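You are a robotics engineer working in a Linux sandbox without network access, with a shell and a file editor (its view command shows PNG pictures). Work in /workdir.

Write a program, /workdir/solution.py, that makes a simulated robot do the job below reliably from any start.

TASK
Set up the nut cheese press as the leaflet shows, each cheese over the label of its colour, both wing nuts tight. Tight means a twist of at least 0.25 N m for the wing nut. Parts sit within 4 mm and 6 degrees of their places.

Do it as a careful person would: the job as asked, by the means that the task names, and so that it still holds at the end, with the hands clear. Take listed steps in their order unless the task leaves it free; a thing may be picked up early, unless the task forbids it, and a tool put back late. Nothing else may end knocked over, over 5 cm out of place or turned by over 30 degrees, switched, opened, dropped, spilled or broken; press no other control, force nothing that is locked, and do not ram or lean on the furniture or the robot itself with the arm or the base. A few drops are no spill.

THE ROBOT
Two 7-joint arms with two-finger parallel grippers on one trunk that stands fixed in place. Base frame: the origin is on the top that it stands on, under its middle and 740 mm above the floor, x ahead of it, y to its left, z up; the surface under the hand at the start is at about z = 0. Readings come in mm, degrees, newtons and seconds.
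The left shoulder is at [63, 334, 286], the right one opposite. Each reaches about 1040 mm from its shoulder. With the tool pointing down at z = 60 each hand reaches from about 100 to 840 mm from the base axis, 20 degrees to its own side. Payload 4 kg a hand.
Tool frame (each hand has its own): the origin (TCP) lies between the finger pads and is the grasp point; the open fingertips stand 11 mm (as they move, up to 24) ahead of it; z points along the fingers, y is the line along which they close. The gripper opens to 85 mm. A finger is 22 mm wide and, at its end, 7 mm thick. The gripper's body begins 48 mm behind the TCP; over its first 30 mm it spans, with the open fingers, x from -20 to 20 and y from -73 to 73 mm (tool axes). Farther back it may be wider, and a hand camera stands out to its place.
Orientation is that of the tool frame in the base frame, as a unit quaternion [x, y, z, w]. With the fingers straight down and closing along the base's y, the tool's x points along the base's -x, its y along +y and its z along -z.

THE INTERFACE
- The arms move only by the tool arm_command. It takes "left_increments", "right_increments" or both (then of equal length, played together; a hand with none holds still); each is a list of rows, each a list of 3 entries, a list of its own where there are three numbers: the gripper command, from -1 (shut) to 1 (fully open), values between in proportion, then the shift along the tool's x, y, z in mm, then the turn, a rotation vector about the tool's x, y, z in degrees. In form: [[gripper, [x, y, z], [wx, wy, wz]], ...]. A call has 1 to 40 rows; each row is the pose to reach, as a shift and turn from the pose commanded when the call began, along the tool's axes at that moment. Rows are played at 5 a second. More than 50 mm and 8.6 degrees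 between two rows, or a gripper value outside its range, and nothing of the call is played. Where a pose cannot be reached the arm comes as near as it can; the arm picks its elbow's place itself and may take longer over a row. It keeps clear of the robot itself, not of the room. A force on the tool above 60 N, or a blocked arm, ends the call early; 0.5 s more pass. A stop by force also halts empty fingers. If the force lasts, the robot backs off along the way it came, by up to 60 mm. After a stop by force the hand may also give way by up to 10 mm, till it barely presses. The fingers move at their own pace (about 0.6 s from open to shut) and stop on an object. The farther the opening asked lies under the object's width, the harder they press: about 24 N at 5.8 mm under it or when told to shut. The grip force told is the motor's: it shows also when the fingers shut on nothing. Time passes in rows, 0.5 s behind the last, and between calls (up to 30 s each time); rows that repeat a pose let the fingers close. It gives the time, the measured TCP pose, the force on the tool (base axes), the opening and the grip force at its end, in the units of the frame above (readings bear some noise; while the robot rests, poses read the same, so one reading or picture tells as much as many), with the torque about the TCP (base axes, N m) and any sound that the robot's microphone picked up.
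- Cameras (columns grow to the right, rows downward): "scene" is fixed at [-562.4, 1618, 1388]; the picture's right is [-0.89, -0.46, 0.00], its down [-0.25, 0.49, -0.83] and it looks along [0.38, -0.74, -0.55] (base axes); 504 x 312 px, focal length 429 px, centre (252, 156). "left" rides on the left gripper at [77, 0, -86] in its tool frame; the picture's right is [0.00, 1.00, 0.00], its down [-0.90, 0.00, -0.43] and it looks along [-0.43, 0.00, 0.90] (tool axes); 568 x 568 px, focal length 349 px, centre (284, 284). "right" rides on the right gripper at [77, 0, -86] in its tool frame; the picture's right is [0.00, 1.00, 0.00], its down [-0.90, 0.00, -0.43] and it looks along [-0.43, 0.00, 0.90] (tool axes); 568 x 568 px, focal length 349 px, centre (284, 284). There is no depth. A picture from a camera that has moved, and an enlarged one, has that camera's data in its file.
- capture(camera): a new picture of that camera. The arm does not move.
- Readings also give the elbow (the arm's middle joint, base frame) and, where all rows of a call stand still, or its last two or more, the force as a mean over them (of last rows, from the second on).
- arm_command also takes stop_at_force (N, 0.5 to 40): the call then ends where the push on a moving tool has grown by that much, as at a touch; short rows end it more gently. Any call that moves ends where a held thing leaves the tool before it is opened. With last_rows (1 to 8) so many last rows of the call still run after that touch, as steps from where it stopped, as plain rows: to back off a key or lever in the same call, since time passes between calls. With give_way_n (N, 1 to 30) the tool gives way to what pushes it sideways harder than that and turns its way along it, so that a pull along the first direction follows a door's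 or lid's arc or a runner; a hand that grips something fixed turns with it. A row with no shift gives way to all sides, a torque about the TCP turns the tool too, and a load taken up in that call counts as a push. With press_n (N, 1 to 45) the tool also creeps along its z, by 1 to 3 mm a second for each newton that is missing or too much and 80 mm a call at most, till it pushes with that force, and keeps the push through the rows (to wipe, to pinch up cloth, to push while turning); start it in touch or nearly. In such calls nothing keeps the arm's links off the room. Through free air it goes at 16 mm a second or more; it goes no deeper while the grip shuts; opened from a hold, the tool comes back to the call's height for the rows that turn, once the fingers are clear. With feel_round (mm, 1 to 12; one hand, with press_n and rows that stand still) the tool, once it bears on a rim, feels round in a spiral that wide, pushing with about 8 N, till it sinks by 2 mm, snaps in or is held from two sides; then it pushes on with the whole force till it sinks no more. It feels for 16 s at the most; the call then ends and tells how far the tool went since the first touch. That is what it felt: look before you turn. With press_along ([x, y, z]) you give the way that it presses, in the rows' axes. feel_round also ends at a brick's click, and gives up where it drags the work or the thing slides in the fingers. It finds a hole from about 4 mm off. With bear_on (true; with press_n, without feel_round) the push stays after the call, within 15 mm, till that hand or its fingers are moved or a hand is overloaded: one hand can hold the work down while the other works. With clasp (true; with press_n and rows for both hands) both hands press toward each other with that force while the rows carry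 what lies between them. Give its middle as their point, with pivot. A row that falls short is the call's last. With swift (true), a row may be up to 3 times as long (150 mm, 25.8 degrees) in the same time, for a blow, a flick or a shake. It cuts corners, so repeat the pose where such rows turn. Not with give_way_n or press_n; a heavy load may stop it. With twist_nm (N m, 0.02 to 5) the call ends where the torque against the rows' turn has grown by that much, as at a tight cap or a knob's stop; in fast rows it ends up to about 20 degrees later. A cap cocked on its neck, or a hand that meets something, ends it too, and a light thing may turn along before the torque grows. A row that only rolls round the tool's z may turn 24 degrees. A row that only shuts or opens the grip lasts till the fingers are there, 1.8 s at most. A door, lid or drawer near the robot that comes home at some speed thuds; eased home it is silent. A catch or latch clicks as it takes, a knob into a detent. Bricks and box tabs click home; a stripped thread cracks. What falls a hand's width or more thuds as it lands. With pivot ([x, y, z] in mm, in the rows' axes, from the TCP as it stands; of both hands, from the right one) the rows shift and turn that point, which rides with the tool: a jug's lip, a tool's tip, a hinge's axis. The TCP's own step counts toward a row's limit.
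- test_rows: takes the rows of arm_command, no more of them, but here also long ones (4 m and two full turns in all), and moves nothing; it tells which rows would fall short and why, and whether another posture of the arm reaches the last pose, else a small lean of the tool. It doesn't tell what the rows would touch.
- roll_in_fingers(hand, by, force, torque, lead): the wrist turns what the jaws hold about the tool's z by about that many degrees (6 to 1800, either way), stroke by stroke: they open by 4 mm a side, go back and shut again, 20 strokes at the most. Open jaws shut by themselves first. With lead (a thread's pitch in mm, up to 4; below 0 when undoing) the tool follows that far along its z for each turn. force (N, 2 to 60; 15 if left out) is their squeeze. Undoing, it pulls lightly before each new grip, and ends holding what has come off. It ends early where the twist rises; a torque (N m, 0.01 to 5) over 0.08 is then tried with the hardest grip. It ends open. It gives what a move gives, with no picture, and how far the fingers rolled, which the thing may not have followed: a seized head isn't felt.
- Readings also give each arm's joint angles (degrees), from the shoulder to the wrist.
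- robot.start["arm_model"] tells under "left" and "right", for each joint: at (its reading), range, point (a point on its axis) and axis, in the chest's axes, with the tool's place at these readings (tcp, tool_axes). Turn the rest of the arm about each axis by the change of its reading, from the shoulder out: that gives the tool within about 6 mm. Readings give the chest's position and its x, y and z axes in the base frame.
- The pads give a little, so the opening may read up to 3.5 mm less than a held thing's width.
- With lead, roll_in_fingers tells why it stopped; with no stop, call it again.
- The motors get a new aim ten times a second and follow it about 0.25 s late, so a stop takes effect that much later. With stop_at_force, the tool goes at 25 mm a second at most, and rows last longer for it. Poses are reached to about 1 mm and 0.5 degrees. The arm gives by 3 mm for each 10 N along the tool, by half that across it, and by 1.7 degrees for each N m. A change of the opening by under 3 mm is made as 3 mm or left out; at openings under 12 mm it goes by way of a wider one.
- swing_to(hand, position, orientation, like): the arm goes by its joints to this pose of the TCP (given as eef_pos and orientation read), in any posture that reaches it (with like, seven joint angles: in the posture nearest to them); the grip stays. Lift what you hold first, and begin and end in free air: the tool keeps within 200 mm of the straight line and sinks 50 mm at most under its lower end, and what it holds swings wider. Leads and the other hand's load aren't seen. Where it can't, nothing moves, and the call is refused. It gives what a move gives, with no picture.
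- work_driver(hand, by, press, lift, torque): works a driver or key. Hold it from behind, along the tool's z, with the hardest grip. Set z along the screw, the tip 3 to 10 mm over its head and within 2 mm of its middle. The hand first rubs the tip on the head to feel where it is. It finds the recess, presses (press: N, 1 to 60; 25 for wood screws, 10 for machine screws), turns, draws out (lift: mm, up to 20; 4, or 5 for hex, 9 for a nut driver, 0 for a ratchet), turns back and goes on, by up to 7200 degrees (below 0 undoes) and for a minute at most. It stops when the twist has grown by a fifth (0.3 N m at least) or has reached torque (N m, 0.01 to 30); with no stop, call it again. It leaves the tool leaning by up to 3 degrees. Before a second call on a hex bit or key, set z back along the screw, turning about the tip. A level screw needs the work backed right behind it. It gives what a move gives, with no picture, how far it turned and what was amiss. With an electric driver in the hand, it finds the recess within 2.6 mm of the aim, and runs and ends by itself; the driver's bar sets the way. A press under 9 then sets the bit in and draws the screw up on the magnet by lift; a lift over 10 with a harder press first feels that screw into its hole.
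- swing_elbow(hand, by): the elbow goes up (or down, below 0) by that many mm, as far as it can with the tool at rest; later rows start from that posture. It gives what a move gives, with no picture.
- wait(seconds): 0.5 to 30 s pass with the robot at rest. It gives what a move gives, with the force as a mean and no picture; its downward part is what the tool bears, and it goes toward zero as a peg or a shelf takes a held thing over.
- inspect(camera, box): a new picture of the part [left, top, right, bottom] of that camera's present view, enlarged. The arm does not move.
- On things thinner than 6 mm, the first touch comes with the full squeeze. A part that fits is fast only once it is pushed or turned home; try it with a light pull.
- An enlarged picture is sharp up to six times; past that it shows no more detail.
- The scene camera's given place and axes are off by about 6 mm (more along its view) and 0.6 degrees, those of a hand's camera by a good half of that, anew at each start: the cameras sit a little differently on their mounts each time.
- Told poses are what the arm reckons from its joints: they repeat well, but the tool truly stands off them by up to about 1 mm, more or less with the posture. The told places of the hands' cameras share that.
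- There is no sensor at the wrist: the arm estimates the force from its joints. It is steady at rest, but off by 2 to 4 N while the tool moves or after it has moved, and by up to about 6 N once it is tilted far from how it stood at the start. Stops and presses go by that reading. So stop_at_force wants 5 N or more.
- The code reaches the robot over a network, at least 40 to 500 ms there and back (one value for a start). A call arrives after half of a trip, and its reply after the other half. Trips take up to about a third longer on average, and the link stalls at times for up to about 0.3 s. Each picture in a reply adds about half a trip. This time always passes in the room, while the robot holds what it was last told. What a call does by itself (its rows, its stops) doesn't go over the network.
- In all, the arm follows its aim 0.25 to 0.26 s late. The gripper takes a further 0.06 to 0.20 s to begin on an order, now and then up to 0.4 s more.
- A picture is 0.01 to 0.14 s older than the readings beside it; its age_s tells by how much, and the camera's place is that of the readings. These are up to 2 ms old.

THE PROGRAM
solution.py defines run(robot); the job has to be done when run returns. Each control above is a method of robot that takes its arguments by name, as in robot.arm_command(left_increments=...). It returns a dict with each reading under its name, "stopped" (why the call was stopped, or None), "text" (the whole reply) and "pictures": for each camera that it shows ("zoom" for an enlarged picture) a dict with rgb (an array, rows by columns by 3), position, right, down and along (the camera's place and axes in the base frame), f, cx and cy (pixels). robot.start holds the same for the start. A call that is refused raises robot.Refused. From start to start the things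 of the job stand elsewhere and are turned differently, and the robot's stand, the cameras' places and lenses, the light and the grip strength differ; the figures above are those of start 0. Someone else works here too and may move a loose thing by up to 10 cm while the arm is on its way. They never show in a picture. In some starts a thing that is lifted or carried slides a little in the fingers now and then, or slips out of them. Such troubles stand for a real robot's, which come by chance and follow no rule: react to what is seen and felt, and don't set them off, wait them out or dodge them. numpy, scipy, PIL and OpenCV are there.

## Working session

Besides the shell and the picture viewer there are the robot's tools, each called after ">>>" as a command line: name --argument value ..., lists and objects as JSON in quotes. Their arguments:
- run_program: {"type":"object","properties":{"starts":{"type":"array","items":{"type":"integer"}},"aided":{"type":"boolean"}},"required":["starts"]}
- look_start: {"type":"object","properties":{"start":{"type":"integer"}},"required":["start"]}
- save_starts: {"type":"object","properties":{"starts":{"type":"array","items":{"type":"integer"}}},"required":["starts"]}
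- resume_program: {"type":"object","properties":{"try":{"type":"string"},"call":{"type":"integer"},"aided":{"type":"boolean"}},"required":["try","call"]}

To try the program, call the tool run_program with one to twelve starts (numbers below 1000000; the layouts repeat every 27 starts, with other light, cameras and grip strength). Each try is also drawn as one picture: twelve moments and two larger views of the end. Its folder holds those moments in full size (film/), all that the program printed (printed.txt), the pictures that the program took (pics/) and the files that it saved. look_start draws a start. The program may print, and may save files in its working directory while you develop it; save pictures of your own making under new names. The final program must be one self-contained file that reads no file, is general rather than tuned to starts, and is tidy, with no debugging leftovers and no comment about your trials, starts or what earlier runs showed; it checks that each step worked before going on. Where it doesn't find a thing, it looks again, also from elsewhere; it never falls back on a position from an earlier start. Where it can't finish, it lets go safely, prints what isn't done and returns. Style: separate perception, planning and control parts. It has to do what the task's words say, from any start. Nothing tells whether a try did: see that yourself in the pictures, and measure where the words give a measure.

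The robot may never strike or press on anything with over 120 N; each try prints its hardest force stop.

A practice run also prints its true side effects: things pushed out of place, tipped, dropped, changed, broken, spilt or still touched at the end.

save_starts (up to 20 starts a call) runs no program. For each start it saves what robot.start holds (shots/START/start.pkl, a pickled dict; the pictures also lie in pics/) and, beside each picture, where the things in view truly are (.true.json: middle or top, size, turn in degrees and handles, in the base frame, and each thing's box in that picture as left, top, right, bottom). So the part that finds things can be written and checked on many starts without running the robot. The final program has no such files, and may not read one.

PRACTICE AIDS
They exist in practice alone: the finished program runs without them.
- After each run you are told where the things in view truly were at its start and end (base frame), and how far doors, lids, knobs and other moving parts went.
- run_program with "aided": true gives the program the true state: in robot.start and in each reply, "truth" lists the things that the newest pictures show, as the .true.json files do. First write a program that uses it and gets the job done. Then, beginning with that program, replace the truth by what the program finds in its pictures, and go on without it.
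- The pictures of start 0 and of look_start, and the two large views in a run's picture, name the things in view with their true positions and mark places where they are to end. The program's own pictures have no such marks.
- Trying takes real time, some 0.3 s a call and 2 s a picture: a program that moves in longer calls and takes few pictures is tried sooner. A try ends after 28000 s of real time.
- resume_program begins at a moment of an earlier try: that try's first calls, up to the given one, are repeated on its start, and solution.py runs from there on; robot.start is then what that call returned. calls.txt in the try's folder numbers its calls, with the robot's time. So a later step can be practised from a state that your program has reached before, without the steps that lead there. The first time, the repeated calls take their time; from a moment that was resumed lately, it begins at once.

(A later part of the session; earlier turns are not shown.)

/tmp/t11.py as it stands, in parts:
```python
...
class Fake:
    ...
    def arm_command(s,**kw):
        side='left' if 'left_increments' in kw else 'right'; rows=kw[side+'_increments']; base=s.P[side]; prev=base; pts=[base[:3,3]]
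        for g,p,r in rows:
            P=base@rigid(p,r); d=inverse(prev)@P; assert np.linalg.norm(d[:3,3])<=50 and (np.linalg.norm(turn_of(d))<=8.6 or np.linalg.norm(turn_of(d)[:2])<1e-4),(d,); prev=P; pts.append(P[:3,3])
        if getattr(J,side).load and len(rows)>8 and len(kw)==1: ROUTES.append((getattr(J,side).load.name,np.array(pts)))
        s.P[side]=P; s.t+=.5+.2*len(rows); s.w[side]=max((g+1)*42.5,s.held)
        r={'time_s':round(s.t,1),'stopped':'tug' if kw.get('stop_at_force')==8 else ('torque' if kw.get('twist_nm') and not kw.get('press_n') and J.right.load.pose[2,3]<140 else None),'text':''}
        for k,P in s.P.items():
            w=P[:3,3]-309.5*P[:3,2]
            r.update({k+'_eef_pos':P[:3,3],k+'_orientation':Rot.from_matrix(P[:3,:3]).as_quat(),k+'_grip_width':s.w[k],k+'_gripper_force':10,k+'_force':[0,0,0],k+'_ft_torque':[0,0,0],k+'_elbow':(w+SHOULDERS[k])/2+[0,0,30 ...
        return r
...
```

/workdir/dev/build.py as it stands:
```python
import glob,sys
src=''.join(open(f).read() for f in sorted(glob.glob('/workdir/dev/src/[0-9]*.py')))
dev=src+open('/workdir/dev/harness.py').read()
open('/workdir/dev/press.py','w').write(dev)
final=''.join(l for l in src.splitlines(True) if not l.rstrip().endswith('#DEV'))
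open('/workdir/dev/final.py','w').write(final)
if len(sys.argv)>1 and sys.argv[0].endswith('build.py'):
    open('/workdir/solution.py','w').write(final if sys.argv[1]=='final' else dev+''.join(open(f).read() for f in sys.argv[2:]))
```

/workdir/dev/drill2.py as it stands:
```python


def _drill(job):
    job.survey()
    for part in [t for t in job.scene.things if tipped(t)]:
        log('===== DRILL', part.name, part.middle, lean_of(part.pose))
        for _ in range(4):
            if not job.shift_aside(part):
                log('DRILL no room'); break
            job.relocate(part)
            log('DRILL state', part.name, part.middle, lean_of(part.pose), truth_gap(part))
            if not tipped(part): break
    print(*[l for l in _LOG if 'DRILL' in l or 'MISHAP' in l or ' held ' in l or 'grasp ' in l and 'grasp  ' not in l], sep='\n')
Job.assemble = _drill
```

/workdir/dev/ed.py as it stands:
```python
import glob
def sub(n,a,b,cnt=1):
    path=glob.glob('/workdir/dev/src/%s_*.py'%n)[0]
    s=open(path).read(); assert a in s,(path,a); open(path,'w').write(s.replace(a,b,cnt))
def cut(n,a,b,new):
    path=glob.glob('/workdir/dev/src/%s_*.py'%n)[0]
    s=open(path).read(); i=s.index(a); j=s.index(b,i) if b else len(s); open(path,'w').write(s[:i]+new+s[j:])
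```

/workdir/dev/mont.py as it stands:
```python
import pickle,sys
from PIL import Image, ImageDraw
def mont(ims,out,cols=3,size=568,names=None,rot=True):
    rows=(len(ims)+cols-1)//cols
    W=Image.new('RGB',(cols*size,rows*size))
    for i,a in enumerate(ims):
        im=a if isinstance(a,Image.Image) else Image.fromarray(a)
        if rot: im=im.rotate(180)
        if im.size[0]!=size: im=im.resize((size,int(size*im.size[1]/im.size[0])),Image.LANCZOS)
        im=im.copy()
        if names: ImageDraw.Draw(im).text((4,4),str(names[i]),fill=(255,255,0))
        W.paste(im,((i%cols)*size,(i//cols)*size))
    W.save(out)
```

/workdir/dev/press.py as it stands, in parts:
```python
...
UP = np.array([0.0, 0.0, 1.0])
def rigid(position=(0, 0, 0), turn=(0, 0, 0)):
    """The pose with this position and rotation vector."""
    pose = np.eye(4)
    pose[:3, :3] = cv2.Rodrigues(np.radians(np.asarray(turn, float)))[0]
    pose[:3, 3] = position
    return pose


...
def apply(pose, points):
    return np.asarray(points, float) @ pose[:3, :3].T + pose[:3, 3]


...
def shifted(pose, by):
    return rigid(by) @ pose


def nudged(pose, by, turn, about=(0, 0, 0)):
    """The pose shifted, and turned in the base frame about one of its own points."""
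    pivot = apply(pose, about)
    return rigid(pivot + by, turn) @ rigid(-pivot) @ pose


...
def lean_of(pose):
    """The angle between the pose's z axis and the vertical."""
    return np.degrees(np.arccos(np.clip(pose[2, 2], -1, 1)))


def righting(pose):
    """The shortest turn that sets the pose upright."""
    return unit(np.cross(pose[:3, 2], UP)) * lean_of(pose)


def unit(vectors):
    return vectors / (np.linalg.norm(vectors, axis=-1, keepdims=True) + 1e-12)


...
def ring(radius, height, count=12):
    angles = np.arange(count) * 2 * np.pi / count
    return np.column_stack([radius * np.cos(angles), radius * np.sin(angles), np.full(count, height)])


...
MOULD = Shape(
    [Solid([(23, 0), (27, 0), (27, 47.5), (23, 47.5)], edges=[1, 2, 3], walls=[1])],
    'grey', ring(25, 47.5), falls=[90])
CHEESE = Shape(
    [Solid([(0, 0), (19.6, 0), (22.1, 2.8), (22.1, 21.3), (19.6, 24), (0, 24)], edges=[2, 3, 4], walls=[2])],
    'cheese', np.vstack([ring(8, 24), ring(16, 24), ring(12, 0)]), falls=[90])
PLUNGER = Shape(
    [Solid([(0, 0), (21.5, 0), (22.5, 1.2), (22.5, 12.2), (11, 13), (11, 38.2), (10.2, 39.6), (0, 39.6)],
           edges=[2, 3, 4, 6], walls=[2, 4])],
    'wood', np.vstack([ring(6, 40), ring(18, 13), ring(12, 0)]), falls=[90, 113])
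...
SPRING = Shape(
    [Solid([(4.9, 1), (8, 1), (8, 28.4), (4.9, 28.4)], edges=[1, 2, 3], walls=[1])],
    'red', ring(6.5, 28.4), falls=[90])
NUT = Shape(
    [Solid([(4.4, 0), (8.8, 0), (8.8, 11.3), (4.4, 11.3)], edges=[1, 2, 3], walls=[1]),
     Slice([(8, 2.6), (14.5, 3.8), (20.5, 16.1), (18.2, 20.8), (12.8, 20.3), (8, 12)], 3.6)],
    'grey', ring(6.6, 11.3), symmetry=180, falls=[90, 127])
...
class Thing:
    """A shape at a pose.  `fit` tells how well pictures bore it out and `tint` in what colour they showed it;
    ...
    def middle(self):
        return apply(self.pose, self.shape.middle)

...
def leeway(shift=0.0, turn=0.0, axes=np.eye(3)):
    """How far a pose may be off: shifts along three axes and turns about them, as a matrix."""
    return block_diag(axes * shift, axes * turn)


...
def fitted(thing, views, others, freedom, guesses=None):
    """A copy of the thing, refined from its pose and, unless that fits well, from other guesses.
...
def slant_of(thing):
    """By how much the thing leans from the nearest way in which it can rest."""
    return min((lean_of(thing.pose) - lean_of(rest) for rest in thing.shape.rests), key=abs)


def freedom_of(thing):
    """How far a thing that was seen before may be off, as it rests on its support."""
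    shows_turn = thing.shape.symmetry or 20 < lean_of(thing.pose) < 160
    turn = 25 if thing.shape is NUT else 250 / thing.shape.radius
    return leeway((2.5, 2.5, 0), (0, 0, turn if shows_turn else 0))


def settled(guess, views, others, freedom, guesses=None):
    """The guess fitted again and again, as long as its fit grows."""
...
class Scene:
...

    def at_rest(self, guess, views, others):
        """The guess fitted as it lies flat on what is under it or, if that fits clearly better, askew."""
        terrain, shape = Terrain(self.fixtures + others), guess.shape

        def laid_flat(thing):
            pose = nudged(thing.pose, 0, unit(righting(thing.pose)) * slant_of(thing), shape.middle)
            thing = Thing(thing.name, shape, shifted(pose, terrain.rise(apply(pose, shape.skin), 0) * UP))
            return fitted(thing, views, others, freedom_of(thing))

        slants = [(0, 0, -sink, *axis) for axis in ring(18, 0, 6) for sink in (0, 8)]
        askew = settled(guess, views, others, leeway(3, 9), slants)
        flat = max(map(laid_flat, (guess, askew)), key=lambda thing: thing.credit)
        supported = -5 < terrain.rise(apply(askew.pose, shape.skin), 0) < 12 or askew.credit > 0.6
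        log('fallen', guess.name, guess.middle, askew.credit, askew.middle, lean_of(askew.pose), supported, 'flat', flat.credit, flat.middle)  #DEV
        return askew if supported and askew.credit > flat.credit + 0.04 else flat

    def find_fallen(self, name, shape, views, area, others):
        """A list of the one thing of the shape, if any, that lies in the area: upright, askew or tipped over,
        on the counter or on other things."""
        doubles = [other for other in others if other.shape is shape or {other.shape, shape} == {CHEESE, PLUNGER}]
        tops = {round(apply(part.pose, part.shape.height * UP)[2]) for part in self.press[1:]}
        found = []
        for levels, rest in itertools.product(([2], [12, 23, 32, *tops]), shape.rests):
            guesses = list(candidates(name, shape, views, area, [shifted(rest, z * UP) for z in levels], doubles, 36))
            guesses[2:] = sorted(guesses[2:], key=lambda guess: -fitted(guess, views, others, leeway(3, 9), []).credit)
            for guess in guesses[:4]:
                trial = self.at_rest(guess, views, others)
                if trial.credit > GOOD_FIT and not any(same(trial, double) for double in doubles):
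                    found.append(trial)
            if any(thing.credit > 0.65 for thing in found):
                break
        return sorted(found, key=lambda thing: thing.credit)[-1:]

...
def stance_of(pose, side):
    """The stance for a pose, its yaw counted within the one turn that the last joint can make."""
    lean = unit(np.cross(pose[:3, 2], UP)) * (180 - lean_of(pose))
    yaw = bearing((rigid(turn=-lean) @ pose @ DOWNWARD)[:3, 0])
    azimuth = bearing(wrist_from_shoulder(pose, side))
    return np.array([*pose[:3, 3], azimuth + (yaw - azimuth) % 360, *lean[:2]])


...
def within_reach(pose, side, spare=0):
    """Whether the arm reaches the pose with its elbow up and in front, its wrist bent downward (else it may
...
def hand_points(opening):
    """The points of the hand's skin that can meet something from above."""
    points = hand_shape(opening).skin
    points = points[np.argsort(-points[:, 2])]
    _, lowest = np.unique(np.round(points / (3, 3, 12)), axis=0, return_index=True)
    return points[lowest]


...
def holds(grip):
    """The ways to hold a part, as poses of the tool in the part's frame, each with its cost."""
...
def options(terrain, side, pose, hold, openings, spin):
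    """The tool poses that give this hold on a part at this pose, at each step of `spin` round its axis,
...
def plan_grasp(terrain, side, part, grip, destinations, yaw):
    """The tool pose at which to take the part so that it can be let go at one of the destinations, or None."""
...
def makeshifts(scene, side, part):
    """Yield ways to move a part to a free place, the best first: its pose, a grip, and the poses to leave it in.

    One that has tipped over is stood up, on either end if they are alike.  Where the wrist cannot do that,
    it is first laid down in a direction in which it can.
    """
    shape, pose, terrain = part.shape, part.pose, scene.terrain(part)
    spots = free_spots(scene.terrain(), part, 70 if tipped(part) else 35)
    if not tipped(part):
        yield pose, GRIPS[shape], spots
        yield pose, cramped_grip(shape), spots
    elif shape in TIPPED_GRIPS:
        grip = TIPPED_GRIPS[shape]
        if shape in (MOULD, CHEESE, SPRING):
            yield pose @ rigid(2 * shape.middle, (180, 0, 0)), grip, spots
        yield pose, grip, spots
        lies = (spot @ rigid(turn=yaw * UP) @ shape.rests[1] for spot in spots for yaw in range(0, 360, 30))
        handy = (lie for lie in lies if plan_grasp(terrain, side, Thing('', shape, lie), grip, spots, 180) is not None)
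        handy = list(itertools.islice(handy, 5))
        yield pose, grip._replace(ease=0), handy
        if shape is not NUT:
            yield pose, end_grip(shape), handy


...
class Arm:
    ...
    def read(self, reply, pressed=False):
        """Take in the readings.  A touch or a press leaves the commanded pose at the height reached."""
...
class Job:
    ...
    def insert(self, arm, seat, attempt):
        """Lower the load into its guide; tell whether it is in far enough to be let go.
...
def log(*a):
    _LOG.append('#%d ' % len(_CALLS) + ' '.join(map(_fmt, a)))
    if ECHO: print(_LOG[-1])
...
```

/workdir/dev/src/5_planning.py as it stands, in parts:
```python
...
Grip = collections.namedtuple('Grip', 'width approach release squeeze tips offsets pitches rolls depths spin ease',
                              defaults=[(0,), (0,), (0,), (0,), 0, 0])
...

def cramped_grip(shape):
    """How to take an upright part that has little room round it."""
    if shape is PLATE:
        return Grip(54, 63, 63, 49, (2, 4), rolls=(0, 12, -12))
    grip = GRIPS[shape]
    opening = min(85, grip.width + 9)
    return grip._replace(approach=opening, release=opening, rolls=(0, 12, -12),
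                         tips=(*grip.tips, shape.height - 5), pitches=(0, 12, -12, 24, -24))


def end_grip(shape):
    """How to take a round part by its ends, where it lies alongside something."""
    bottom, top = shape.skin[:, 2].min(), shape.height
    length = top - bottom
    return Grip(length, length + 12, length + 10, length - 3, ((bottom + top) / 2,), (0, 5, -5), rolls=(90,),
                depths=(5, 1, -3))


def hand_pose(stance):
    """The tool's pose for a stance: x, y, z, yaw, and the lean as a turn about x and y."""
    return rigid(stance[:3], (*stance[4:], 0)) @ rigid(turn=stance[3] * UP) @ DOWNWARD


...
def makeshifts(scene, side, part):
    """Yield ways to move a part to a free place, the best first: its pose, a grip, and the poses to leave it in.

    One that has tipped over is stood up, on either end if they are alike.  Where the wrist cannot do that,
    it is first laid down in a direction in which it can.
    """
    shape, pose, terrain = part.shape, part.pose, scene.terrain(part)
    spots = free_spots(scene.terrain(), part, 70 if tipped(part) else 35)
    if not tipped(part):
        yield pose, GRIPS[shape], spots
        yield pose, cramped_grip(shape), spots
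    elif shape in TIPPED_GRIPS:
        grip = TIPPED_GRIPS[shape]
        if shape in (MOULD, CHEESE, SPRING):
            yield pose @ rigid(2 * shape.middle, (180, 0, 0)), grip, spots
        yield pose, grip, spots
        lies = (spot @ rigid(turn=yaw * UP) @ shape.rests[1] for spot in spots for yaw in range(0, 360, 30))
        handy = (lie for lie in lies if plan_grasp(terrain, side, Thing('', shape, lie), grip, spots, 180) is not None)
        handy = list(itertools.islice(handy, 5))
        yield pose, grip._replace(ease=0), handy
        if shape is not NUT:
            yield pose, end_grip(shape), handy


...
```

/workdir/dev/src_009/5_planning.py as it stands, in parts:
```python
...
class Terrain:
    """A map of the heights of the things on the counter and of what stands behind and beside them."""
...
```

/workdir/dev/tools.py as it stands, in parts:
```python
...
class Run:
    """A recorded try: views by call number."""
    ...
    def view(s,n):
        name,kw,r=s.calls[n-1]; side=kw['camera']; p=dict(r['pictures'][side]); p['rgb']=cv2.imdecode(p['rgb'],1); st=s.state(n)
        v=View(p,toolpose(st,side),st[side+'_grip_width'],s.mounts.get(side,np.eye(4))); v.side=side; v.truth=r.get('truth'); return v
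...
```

>>> resume_program --try "014_start44" --call 57 --aided true

```text
start 44: the program ran to its end; ended at 300 s after 29 calls; force stops 0; side effects: none; picture: runs/019_start44/film.png
truly, at the start (base frame, mm): press slab middle [345.0, -20.0, 78.0], turned -90.0 degrees; drip pan middle [443.0, 289.0, 13.0], turned -88.0 degrees; drain plate middle [350.0, 370.0, 11.0], turned -88.0 degrees; cheese mould middle [263.0, 367.0, 28.0], turned -88.0 degrees; paprika nut cheese middle [267.0, -326.0, 16.0], turned -90.0 degrees; press plunger middle [345.0, -241.0, 24.0], turned -90.0 degrees; drain plate middle [353.0, 285.0, 11.0], turned -88.0 degrees; cheese mould middle [266.0, 282.0, 28.0], turned -88.0 degrees; plain nut cheese middle [266.0, -411.0, 16.0], turned -90.0 degrees; press plunger middle [345.0, -326.0, 24.0], turned -90.0 degrees; drain plate middle [356.0, 201.0, 11.0], turned -88.0 degrees; cheese mould middle [270.0, 197.0, 28.0], turned -88.0 degrees; herb nut cheese middle [267.0, -241.0, 16.0], turned -90.0 degrees; press plunger middle [344.0, -411.0, 24.0], turned -90.0 degrees; press bar middle [477.0, -327.0, 24.0], turned -90.0 degrees; press spring middle [456.0, -31.0, 15.0], turned 44.0 degrees
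truly, at the end (base frame, mm): press slab middle [345.0, -20.0, 78.0], turned -90.0 degrees; drip pan middle [443.0, 289.0, 13.0], turned -88.0 degrees; drain plate middle [350.0, 370.0, 11.0], turned -88.0 degrees; cheese mould middle [263.0, 367.0, 28.0], turned -88.0 degrees; paprika nut cheese middle [267.0, -326.0, 16.0], turned -90.0 degrees; press plunger middle [345.0, -241.0, 24.0], turned -90.0 degrees; drain plate middle [353.0, 285.0, 11.0], turned -88.0 degrees; cheese mould middle [266.0, 282.0, 28.0], turned -88.0 degrees; plain nut cheese middle [266.0, -411.0, 16.0], turned -90.0 degrees; press plunger middle [345.0, -326.0, 24.0], turned -90.0 degrees; drain plate middle [356.0, 201.0, 11.0], turned -88.0 degrees; cheese mould middle [270.0, 197.0, 28.0], turned -88.0 degrees; herb nut cheese middle [267.0, -241.0, 16.0], turned -90.0 degrees; press plunger middle [344.0, -411.0, 24.0], turned -90.0 degrees; press bar middle [477.0, -327.0, 24.0], turned -90.0 degrees; press spring middle [425.0, -116.0, 15.0], turned -179.0 degrees
#27 ===== DRILL wing nut [ 267.46 -120.14    8.63] 90.00
#27 grasp wing nut inf False
#27 grasp wing nut inf False
#27 DRILL no room
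The press is set up, with both wing nuts tight.
```

>>> resume_program --try "014_start40" --call 42 --aided true

```text
start 40: the program ran to its end; ended at 293 s after 46 calls; force stops 0; side effects: none; picture: runs/020_start40/film.png
truly, at the start (base frame, mm): press slab middle [356.0, -16.0, 78.0], turned -88.0 degrees; drip pan middle [442.0, 285.0, 13.0], turned -92.0 degrees; drain plate middle [355.0, 374.0, 11.0], turned -92.0 degrees; cheese mould middle [268.0, 377.0, 28.0], turned -92.0 degrees; paprika nut cheese middle [270.0, -320.0, 16.0], turned -90.0 degrees; press plunger middle [348.0, -235.0, 24.0], turned -90.0 degrees; drain plate middle [352.0, 289.0, 11.0], turned -92.0 degrees; cheese mould middle [265.0, 292.0, 28.0], turned -92.0 degrees; plain nut cheese middle [270.0, -405.0, 16.0], turned -90.0 degrees; press plunger middle [348.0, -320.0, 24.0], turned -90.0 degrees; drain plate middle [348.0, 204.0, 11.0], turned -92.0 degrees; cheese mould middle [261.0, 207.0, 28.0], turned -92.0 degrees; herb nut cheese middle [270.0, -235.0, 16.0], turned -90.0 degrees; press plunger middle [348.0, -405.0, 24.0], turned -90.0 degrees; press bar middle [466.0, -357.0, 24.0], turned 88.0 degrees; press spring middle [418.0, -215.0, 19.0], turned -90.0 degrees
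truly, at the end (base frame, mm): press slab middle [356.0, -16.0, 78.0], turned -88.0 degrees; drip pan middle [442.0, 285.0, 13.0], turned -92.0 degrees; drain plate middle [355.0, 374.0, 11.0], turned -92.0 degrees; cheese mould middle [268.0, 377.0, 28.0], turned -92.0 degrees; paprika nut cheese middle [270.0, -320.0, 16.0], turned -90.0 degrees; press plunger middle [348.0, -235.0, 24.0], turned -90.0 degrees; drain plate middle [352.0, 289.0, 11.0], turned -92.0 degrees; cheese mould middle [265.0, 292.0, 28.0], turned -92.0 degrees; plain nut cheese middle [270.0, -405.0, 16.0], turned -90.0 degrees; press plunger middle [348.0, -320.0, 24.0], turned -90.0 degrees; drain plate middle [348.0, 204.0, 11.0], turned -92.0 degrees; cheese mould middle [261.0, 207.0, 28.0], turned -92.0 degrees; herb nut cheese middle [270.0, -235.0, 16.0], turned -90.0 degrees; press plunger middle [348.0, -405.0, 24.0], turned -90.0 degrees; press bar middle [466.0, -357.0, 24.0], turned 88.0 degrees; press spring middle [287.0, 35.0, 8.0], turned 27.0 degrees
Trying again: the fingers missed the spring
#28 ===== DRILL spring [281.2   43.69   8.37] 108.51
#28 grasp spring inf False
#28 grasp spring inf False
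#28 grasp spring inf False
#28 grasp spring 13.12 [270.09  49.63  33.2  377.84 -15.19 -13.45]
#35 MISHAP the fingers missed the spring
#44 DRILL state spring [286.94  34.98   7.85] 90.00 | err [-0.1 -0.  -0.2] tilt 90
#44 grasp spring inf False
#44 grasp spring inf False
#44 grasp spring inf False
#44 grasp spring inf False
#44 DRILL no room
The press is set up, with both wing nuts tight.
```

```bash
cd /workdir; python - <<'E'
import sys; sys.path.insert(0,'/workdir/dev')
from ed import *
cut(4,'    def at_rest(self','    def find_fallen','''    def at_rest(self, guess, views, others):
        """The guess fitted as it lies flat on what is under it or, if that fits better, askew.

        It has to fit far better askew if there is nothing for it to lean on.
        """
        terrain, shape = Terrain(self.fixtures + others), guess.shape

        def rise(pose, margin=0):
            return terrain.rise(apply(pose, shape.skin), margin)

        def laid_flat(thing):
            pose = nudged(thing.pose, 0, unit(righting(thing.pose)) * slant_of(thing), shape.middle)
            thing = Thing(thing.name, shape, shifted(pose, rise(pose) * UP))
            return fitted(thing, views, others, freedom_of(thing))

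        slants = [(0, 0, -sink, *axis) for axis in ring(18, 0, 6) for sink in (0, 8)]
        askew = settled(guess, views, others, leeway(3, 9), slants)
        flat = max(map(laid_flat, (guess, askew)), key=lambda thing: thing.credit)
        propped = askew.middle[2] + rise(askew.pose) < flat.middle[2] + rise(flat.pose, 4.5) + 1
        supported = -5 < rise(askew.pose) < 12 or askew.credit > 0.6
        log('fallen', guess.name, guess.middle, askew.credit, askew.middle, lean_of(askew.pose), supported, 'flat', flat.credit, flat.middle, propped)  #DEV
        return askew if supported and askew.credit > flat.credit + (0.04 if propped else 0.15) else flat

''')
cut(5,'def end_grip(shape):','\n\ndef hand_pose','')
sub(5,'''

def cramped_grip''','''# One that lies alongside something is taken by its ends.
END_GRIPS = {shape: Grip(top - bottom, top - bottom + 14, top - bottom + 12, top - bottom - 3, ((bottom + top) / 2,),
                         offsets, rolls=(90,), depths=(5, 1, -3))
             for shape, bottom, top, offsets in [(MOULD, 0, 47.5, (0, 8, -8)), (CHEESE, 0, 24, (0, 8, -8)),
                                                 (PLUNGER, 0, 39.6, (0, 8, -8)), (SPRING, 0, 29.4, (0, 5, -5, 9, -9)),
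                                                 (NUT, 0, 17.2, (0, 4, -4))]}


def cramped_grip''')
sub(5,'''        if shape is not NUT:
            yield pose, end_grip(shape), handy
''','''        if shape in END_GRIPS:
            yield pose, END_GRIPS[shape], handy
''')
E
python - <<'E'
import re
p='/workdir/dev/src/5_planning.py'; s=open(p).read()
a=s.index('END_GRIPS = {'); b=s.index('\n\n\ndef cramped_grip')
s=s[:a]+'''END_GRIPS = {
    MOULD: Grip(47.5, 60, 58, 43, (24,), (0, 8, -8), rolls=(90,), depths=(5, 1)),
    CHEESE: Grip(24, 38, 36, 21, (12,), (0, 8, -8), rolls=(90,), depths=(5, 1)),
    PLUNGER: Grip(39.6, 52, 50, 35, (20,), (0, 8, -8), rolls=(90,), depths=(5, 1)),
    SPRING: Grip(29, 41, 39, 26, (14.7,), (0, 5, -5, 9, -9), rolls=(90,), depths=(5, 1, -3)),
    NUT: Grip(17.2, 32, 32, 13, (8.6,), (0, 4, -4), rolls=(90,), depths=(6, 3)),
}'''+s[b:]
s=re.sub(r'\n{4,}','\n\n\n',s)
open(p,'w').write(s)
E
sed -n 26,58p dev/src/5_planning.py; python dev/build.py dev dev/drill2.py
```

```text
}
# A part that has tipped over is taken across its widest place and at a slant, so that the wrist can stand it up.
SLANTS = tuple(sign * pitch for pitch in range(45, 136, 9) for sign in (1, -1))
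TIPPED_GRIPS = {
    PLATE: Grip(54, 66, 66, 49, (-6,), pitches=SLANTS, depths=(6, 2), ease=60),
    MOULD: Grip(53, 68, 66, 48, (14,), pitches=SLANTS, depths=(6,), ease=33),
    CHEESE: Grip(43.5, 58, 56, 40.3, (3,), pitches=SLANTS, depths=(6,), ease=42),
    PLUNGER: Grip(45, 60, 58, 40, (-4,), pitches=SLANTS, depths=(5,), ease=42),
    SPRING: Grip(16.4, 32, 26, 12.5, (5,), pitches=SLANTS, depths=(5, 2, -1), ease=15),
    NUT: Grip(41.5, 54, 54, 36, (7,), pitches=SLANTS, depths=(8, 6, 4, 1), spin=90, ease=30),
}
# One that lies alongside something is taken by its ends.
END_GRIPS = {
    MOULD: Grip(47.5, 60, 58, 43, (24,), (0, 8, -8), rolls=(90,), depths=(5, 1)),
    CHEESE: Grip(24, 38, 36, 21, (12,), (0, 8, -8), rolls=(90,), depths=(5, 1)),
    PLUNGER: Grip(39.6, 52, 50, 35, (20,), (0, 8, -8), rolls=(90,), depths=(5, 1)),
    SPRING: Grip(29, 41, 39, 26, (14.7,), (0, 5, -5, 9, -9), rolls=(90,), depths=(5, 1, -3)),
    NUT: Grip(17.2, 32, 32, 13, (8.6,), (0, 4, -4), rolls=(90,), depths=(6, 3)),
}


def cramped_grip(shape):
    """How to take an upright part that has little room round it."""
    if shape is PLATE:
        return Grip(54, 63, 63, 49, (2, 4), rolls=(0, 12, -12))
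    grip = GRIPS[shape]
    opening = min(85, grip.width + 9)
    return grip._replace(approach=opening, release=opening, rolls=(0, 12, -12),
                         tips=(*grip.tips, shape.height - 5), pitches=(0, 12, -12, 24, -24))


def hand_pose(stance):
    """The tool's pose for a stance: x, y, z, yaw, and the lean as a turn about x and y."""
```

>>> resume_program --try "014_start44" --call 57 --aided true

```text
start 44: the program ran to its end; ended at 302 s after 29 calls; force stops 0; side effects: none; picture: runs/021_start44/film.png
truly, at the start (base frame, mm): press slab middle [345.0, -20.0, 78.0], turned -90.0 degrees; drip pan middle [443.0, 289.0, 13.0], turned -88.0 degrees; drain plate middle [350.0, 370.0, 11.0], turned -88.0 degrees; cheese mould middle [263.0, 367.0, 28.0], turned -88.0 degrees; paprika nut cheese middle [267.0, -326.0, 16.0], turned -90.0 degrees; press plunger middle [345.0, -241.0, 24.0], turned -90.0 degrees; drain plate middle [353.0, 285.0, 11.0], turned -88.0 degrees; cheese mould middle [266.0, 282.0, 28.0], turned -88.0 degrees; plain nut cheese middle [266.0, -411.0, 16.0], turned -90.0 degrees; press plunger middle [345.0, -326.0, 24.0], turned -90.0 degrees; drain plate middle [356.0, 201.0, 11.0], turned -88.0 degrees; cheese mould middle [270.0, 197.0, 28.0], turned -88.0 degrees; herb nut cheese middle [267.0, -241.0, 16.0], turned -90.0 degrees; press plunger middle [344.0, -411.0, 24.0], turned -90.0 degrees; press bar middle [477.0, -327.0, 24.0], turned -90.0 degrees; press spring middle [456.0, -31.0, 15.0], turned 44.0 degrees
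truly, at the end (base frame, mm): press slab middle [345.0, -20.0, 78.0], turned -90.0 degrees; drip pan middle [443.0, 289.0, 13.0], turned -88.0 degrees; drain plate middle [350.0, 370.0, 11.0], turned -88.0 degrees; cheese mould middle [263.0, 367.0, 28.0], turned -88.0 degrees; paprika nut cheese middle [267.0, -326.0, 16.0], turned -90.0 degrees; press plunger middle [345.0, -241.0, 24.0], turned -90.0 degrees; drain plate middle [353.0, 285.0, 11.0], turned -88.0 degrees; cheese mould middle [266.0, 282.0, 28.0], turned -88.0 degrees; plain nut cheese middle [266.0, -411.0, 16.0], turned -90.0 degrees; press plunger middle [345.0, -326.0, 24.0], turned -90.0 degrees; drain plate middle [356.0, 201.0, 11.0], turned -88.0 degrees; cheese mould middle [270.0, 197.0, 28.0], turned -88.0 degrees; herb nut cheese middle [267.0, -241.0, 16.0], turned -90.0 degrees; press plunger middle [344.0, -411.0, 24.0], turned -90.0 degrees; press bar middle [477.0, -327.0, 24.0], turned -90.0 degrees; press spring middle [425.0, -116.0, 15.0], turned -179.0 degrees
#27 ===== DRILL wing nut [ 267.39 -119.86    8.63] 90.00
#27 grasp wing nut inf False
#27 grasp wing nut inf False
#27 grasp wing nut inf False
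#27 DRILL no room
The press is set up, with both wing nuts tight.
```

>>> resume_program --try "014_start40" --call 42 --aided true

```text
start 40: the program ran to its end; ended at 371 s after 73 calls; force stops 0; side effects: none; picture: runs/022_start40/film.png
truly, at the start (base frame, mm): press slab middle [356.0, -16.0, 78.0], turned -88.0 degrees; drip pan middle [442.0, 285.0, 13.0], turned -92.0 degrees; drain plate middle [355.0, 374.0, 11.0], turned -92.0 degrees; cheese mould middle [268.0, 377.0, 28.0], turned -92.0 degrees; paprika nut cheese middle [270.0, -320.0, 16.0], turned -90.0 degrees; press plunger middle [348.0, -235.0, 24.0], turned -90.0 degrees; drain plate middle [352.0, 289.0, 11.0], turned -92.0 degrees; cheese mould middle [265.0, 292.0, 28.0], turned -92.0 degrees; plain nut cheese middle [270.0, -405.0, 16.0], turned -90.0 degrees; press plunger middle [348.0, -320.0, 24.0], turned -90.0 degrees; drain plate middle [348.0, 204.0, 11.0], turned -92.0 degrees; cheese mould middle [261.0, 207.0, 28.0], turned -92.0 degrees; herb nut cheese middle [270.0, -235.0, 16.0], turned -90.0 degrees; press plunger middle [348.0, -405.0, 24.0], turned -90.0 degrees; press bar middle [466.0, -357.0, 24.0], turned 88.0 degrees; press spring middle [418.0, -215.0, 19.0], turned -90.0 degrees
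truly, at the end (base frame, mm): 
Trying again: the spring is not where it was
#28 ===== DRILL spring [282.01  42.69   7.85] 90.00
#28 grasp spring inf False
#28 grasp spring inf False
#28 grasp spring inf False
#28 grasp spring 11.89 [273.53  39.63  27.1  383.     0.    -0.  ]
#32 MISHAP the spring is not where it was
#41 DRILL state spring [281.29  43.87   6.67] 91.89 | err [ 0.3 -0.1 -1.3] tilt 90
#41 grasp spring inf False
#41 grasp spring inf False
#41 grasp spring inf False
#41 grasp spring 17.39 [269.61  37.18  32.03 203.96   5.61  -7.94]
#48 held spring 0.52 [-7.12  4.04 12.57] [ -8.91  -1.72 -14.02] | err [ -4.1  -5.  -15. ] tilt 90
#56 DRILL state spring [223.4   32.54   7.92] 90.00 | err [ 0.4 -0.5 -0.1] tilt 90
#56 grasp spring 22.94 [210.5   35.77  30.54 370.13  -7.63 -28.37]
#62 held spring 0.57 [-0.93  0.24  0.32] [-0.35 -0.1   0.  ] | err [ 0.6  0.  -0. ] tilt 90
#70 DRILL state spring [218.21  88.97  13.2 ] 0.00 
The press is set up, with both wing nuts tight.
```

```bash
cd /workdir; cat > /tmp/n8.py <<'E'
import sys,time; sys.path.insert(0,'/workdir/dev')
from tools import *
R=Run('021_start44'); sc=R.scene(27); vs=[R.view(n) for n in (25,27)]
part=sc.at_rest(Thing('nut',NUT,rigid((267.4,-120,0),-103*UP+90*UP)@NUT.rests[1]),vs,sc.things); print(part.fit,part.middle,part.pose[:3,:3]); sc.things.append(part)
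T=sc.terrain(part)
for hold,c in holds(END_GRIPS[NUT]):
    print(c,hold[:3,3],hold[:3,1],[ (round(o[0]),stance_of(o[2],'right').round()) for o in options(T,'right',part.pose,hold,(17,32),15)][:3])
hold=next(holds(END_GRIPS[NUT]))[0]
for t in range(0,360,15):
    tool=part.pose@rigid(turn=t*UP)@hold
    if lean_of(tool)>125: print(t,stance_of(tool,'right').round(),within_reach(tool,'right',6),T.rise(apply(tool,hand_points(32)),1.5))
for part.pose,grip,spots in makeshifts(sc,'right',part):
    tool=plan_grasp(sc.terrain(part),'right',part,grip,spots,180); print(len(spots),tool is not None and stance_of(tool,'right'))
E
python /tmp/n8.py
```

```text
0.2335121000615695 [ 269.58 -112.79   10.35] [[ 0.91 -0.13 -0.4 ]
 [-0.39 -0.61 -0.69]
 [-0.15  0.78 -0.6 ]]
0.0 [ -0.   -18.94   8.6 ] [0. 0. 1.] []
6.0 [ -0.   -21.94   8.6 ] [0. 0. 1.] []
2.0 [  4.   -18.94   8.6 ] [0. 0. 1.] []
8.0 [  4.   -21.94   8.6 ] [0. 0. 1.] []
2.0 [ -4.   -18.94   8.6 ] [0. 0. 1.] []
8.0 [ -4.   -21.94   8.6 ] [0. 0. 1.] []
150 [ 277. -125.   23.  164.   48.   23.] True 10.974783684317224
165 [ 272. -125.   25.  159.   44.    7.] False 9.73474224906326
180 [ 268. -123.   26.  154.   38.   -8.] False 7.996480010752158
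195 [ 263. -121.   27.  149.   30.  -22.] False 7.009098188388194
210 [ 260. -118.   26.  144.   21.  -35.] False 8.94799641681933
225 [ 256. -114.   24.  138.   10.  -47.] False 10.442289270501796
10 False
5 False
5 False
```

```bash
cd /workdir; sed -i 's/^part=sc.at_rest.*$/part=max((fitted(Thing("nut",NUT,rigid((267.4,-120,0),y*UP)@NUT.rests[1]),vs,sc.things,leeway((2,2,0),(0,0,15)),[]) for y in range(0,360,30)),key=lambda t:t.fit); print(part.fit,part.middle,part.pose[:3,:3]); sc.things.append(part)/' /tmp/n8.py; python /tmp/n8.py
```

```text
0.5770967616893589 [ 266.88 -120.07    8.63] [[-0.97 -0.    0.24]
 [ 0.24 -0.    0.97]
 [ 0.    1.    0.  ]]
0.0 [ -0.   -18.94   8.6 ] [0. 0. 1.] [(4, array([ 266., -122.,   28.,  346.,   -0.,   -0.]))]
6.0 [ -0.   -21.94   8.6 ] [0. 0. 1.] [(4, array([ 266., -122.,   31.,  346.,   -0.,   -0.]))]
2.0 [  4.   -18.94   8.6 ] [0. 0. 1.] [(17, array([ 270., -123.,   28.,  346.,   -0.,   -0.]))]
8.0 [  4.   -21.94   8.6 ] [0. 0. 1.] [(15, array([ 270., -123.,   31.,  346.,   -0.,   -0.]))]
2.0 [ -4.   -18.94   8.6 ] [0. 0. 1.] [(4, array([ 263., -121.,   28.,  346.,   -0.,   -0.]))]
8.0 [ -4.   -21.94   8.6 ] [0. 0. 1.] [(3, array([ 263., -121.,   31.,  346.,   -0.,   -0.]))]
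135 [ 253. -119.   22.  346.  -11.  -44.] False 2.610986857962292
150 [ 257. -120.   25.  346.   -7.  -29.] False 1.1648693642937786
165 [ 262. -121.   27.  346.   -4.  -15.] False -0.9488143366231903
180 [ 266. -122.   28.  346.   -0.   -0.] True -3.586020193598614
195 [ 271. -123.   27.  346.    4.   15.] False 61.35623356131099
210 [ 276. -124.   25.  346.    7.   29.] False 81.89357786530498
225 [ 279. -125.   22.  346.   11.   44.] False 100.48064447530473
10 False
5 False
5 False
```

```bash
cd /workdir; python - <<'E'
import sys; sys.path.insert(0,'/workdir/dev')
from ed import *
sub(5,"lies = (spot @ rigid(turn=yaw * UP) @ shape.rests[1] for spot in spots for yaw in range(0, 360, 30))","lies = [spot @ rigid(turn=yaw * UP) @ shape.rests[1] for spot in spots for yaw in range(0, 360, 30)]")
sub(5,"list(itertools.islice(handy, 5))","list(itertools.islice(handy, 15))")
sub(5,"yield pose, END_GRIPS[shape], handy","yield pose, END_GRIPS[shape], handy + lies")
E
python dev/build.py dev dev/drill2.py; time python /tmp/n8.py | tail -3
```

```text
10 False
15 False
135 [ 266.46 -121.78   27.57  346.2    -0.     -0.  ]
real	0m13.947s
user	0m14.551s
sys	0m0.152s
```

>>> resume_program --try "014_start44" --call 57 --aided true

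```text
start 44: the program ran to its end; ended at 407 s after 55 calls; force stops 0; side effects: none; picture: runs/023_start44/film.png
truly, at the start (base frame, mm): press slab middle [345.0, -20.0, 78.0], turned -90.0 degrees; drip pan middle [443.0, 289.0, 13.0], turned -88.0 degrees; drain plate middle [350.0, 370.0, 11.0], turned -88.0 degrees; cheese mould middle [263.0, 367.0, 28.0], turned -88.0 degrees; paprika nut cheese middle [267.0, -326.0, 16.0], turned -90.0 degrees; press plunger middle [345.0, -241.0, 24.0], turned -90.0 degrees; drain plate middle [353.0, 285.0, 11.0], turned -88.0 degrees; cheese mould middle [266.0, 282.0, 28.0], turned -88.0 degrees; plain nut cheese middle [266.0, -411.0, 16.0], turned -90.0 degrees; press plunger middle [345.0, -326.0, 24.0], turned -90.0 degrees; drain plate middle [356.0, 201.0, 11.0], turned -88.0 degrees; cheese mould middle [270.0, 197.0, 28.0], turned -88.0 degrees; herb nut cheese middle [267.0, -241.0, 16.0], turned -90.0 degrees; press plunger middle [344.0, -411.0, 24.0], turned -90.0 degrees; press bar middle [477.0, -327.0, 24.0], turned -90.0 degrees; press spring middle [456.0, -31.0, 15.0], turned 44.0 degrees
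truly, at the end (base frame, mm): press slab middle [345.0, -20.0, 78.0], turned -90.0 degrees; drip pan middle [443.0, 289.0, 13.0], turned -88.0 degrees; drain plate middle [350.0, 370.0, 11.0], turned -88.0 degrees; cheese mould middle [263.0, 367.0, 28.0], turned -88.0 degrees; paprika nut cheese middle [267.0, -326.0, 16.0], turned -90.0 degrees; press plunger middle [345.0, -241.0, 24.0], turned -90.0 degrees; drain plate middle [353.0, 285.0, 11.0], turned -88.0 degrees; cheese mould middle [266.0, 282.0, 28.0], turned -88.0 degrees; plain nut cheese middle [266.0, -411.0, 16.0], turned -90.0 degrees; press plunger middle [345.0, -326.0, 24.0], turned -90.0 degrees; drain plate middle [356.0, 201.0, 11.0], turned -88.0 degrees; cheese mould middle [270.0, 197.0, 28.0], turned -88.0 degrees; herb nut cheese middle [267.0, -241.0, 16.0], turned -90.0 degrees; press plunger middle [344.0, -411.0, 24.0], turned -90.0 degrees; press bar middle [477.0, -327.0, 24.0], turned -90.0 degrees; press spring middle [425.0, -116.0, 15.0], turned -179.0 degrees
#27 ===== DRILL wing nut [ 267.59 -120.1     8.63] 90.00
#27 grasp wing nut inf False
#27 grasp wing nut inf False
#27 grasp wing nut 5.91 [ 267.13 -121.81   27.57  344.87   -0.     -0.  ]
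#33 held wing nut 0.67 [ 0.13 -0.33 -0.24] [-0.    0.45  0.2 ] | err [-0.3  0.6 -0.1] tilt 90
#40 DRILL state wing nut [252.07 -46.24   8.69] 90.00 | err [ 0.1 -0.2 -0.3] tilt 90
#40 grasp wing nut 16.32 [262.22 -46.47  25.31 362.16   1.69   9.07]
#46 held wing nut 0.63 [ 0.44  0.   -0.08] [ 1.27 -1.17 -0.19] | err [-0.4 -0.2 -0.2] tilt 90
#53 DRILL state wing nut [214.64 -74.9   10.37] 0.00 | err [ 0.6  0.1 -0.6] tilt 0
The press is set up, with both wing nuts tight.
```

```bash
cd /workdir; python dev/build.py dev; timeout 550 python /tmp/t11.py 3 2>&1 | tail -4 | cut -c1-200; cp -r dev/src dev/src_024; python dev/build.py dev
```

```text
                         ^^^^^^^^^^^^^^^^^^^^^^^^^^^^^^
  File "/workdir/dev/press.py", line 1242, in order
    raise Mishap(f'the robot refuses: {refusal}') from None
press.Mishap: the robot refuses: 'Fake' object has no attribute 'swing_to'
```

```bash
cd /workdir; sed -i "s/'_joint angles':\[0\]\*7/'_joint angles':[60]*7/" /tmp/t11.py; timeout 550 python /tmp/t11.py 3 2>&1 | tail -3 | cut -c1-200; python dev/build.py dev; tail -c 300 solution.py
```

```text
#0    r t=698.8 n=1 [ 344.8 -137.1  166.3  124.1   -0.     0. ] e [-0. -0.  0.] [-0.  0. -0.] w 17.60 10 F [0 0 0] Tz 0 sw -0 q7 60 
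#0    r t=701.5 n=11 [ 344.8 -137.1  166.3  109.1   -0.     0. ] e [-0. -0.  0.] [-0.  0. -0.] w 17.60 10 F [0 0 0] Tz 0 sw -0 q7 60 twist_nm
#0    r t=702.8 n=4 [ 344.8 -137.1  221.3  109.1    0.     0. ] e [-0. -0.  0.] [ 0. -0. -0.] w 52.00 10 F [0 0 0] Tz 0 sw -0 q7 60 
; print(traceback.format_exc()[-600:])
    log('real %.0f s' % (time.time() - _T0))
    open('log.txt', 'w').write('\n'.join(_LOG) + '\n')
    pickle.dump(({k: v for k, v in robot.start.items() if k != 'pictures'}, _CALLS), open('calls.pkl', 'wb'))
    pickle.dump(_STATES, open('states.pkl', 'wb'))
```

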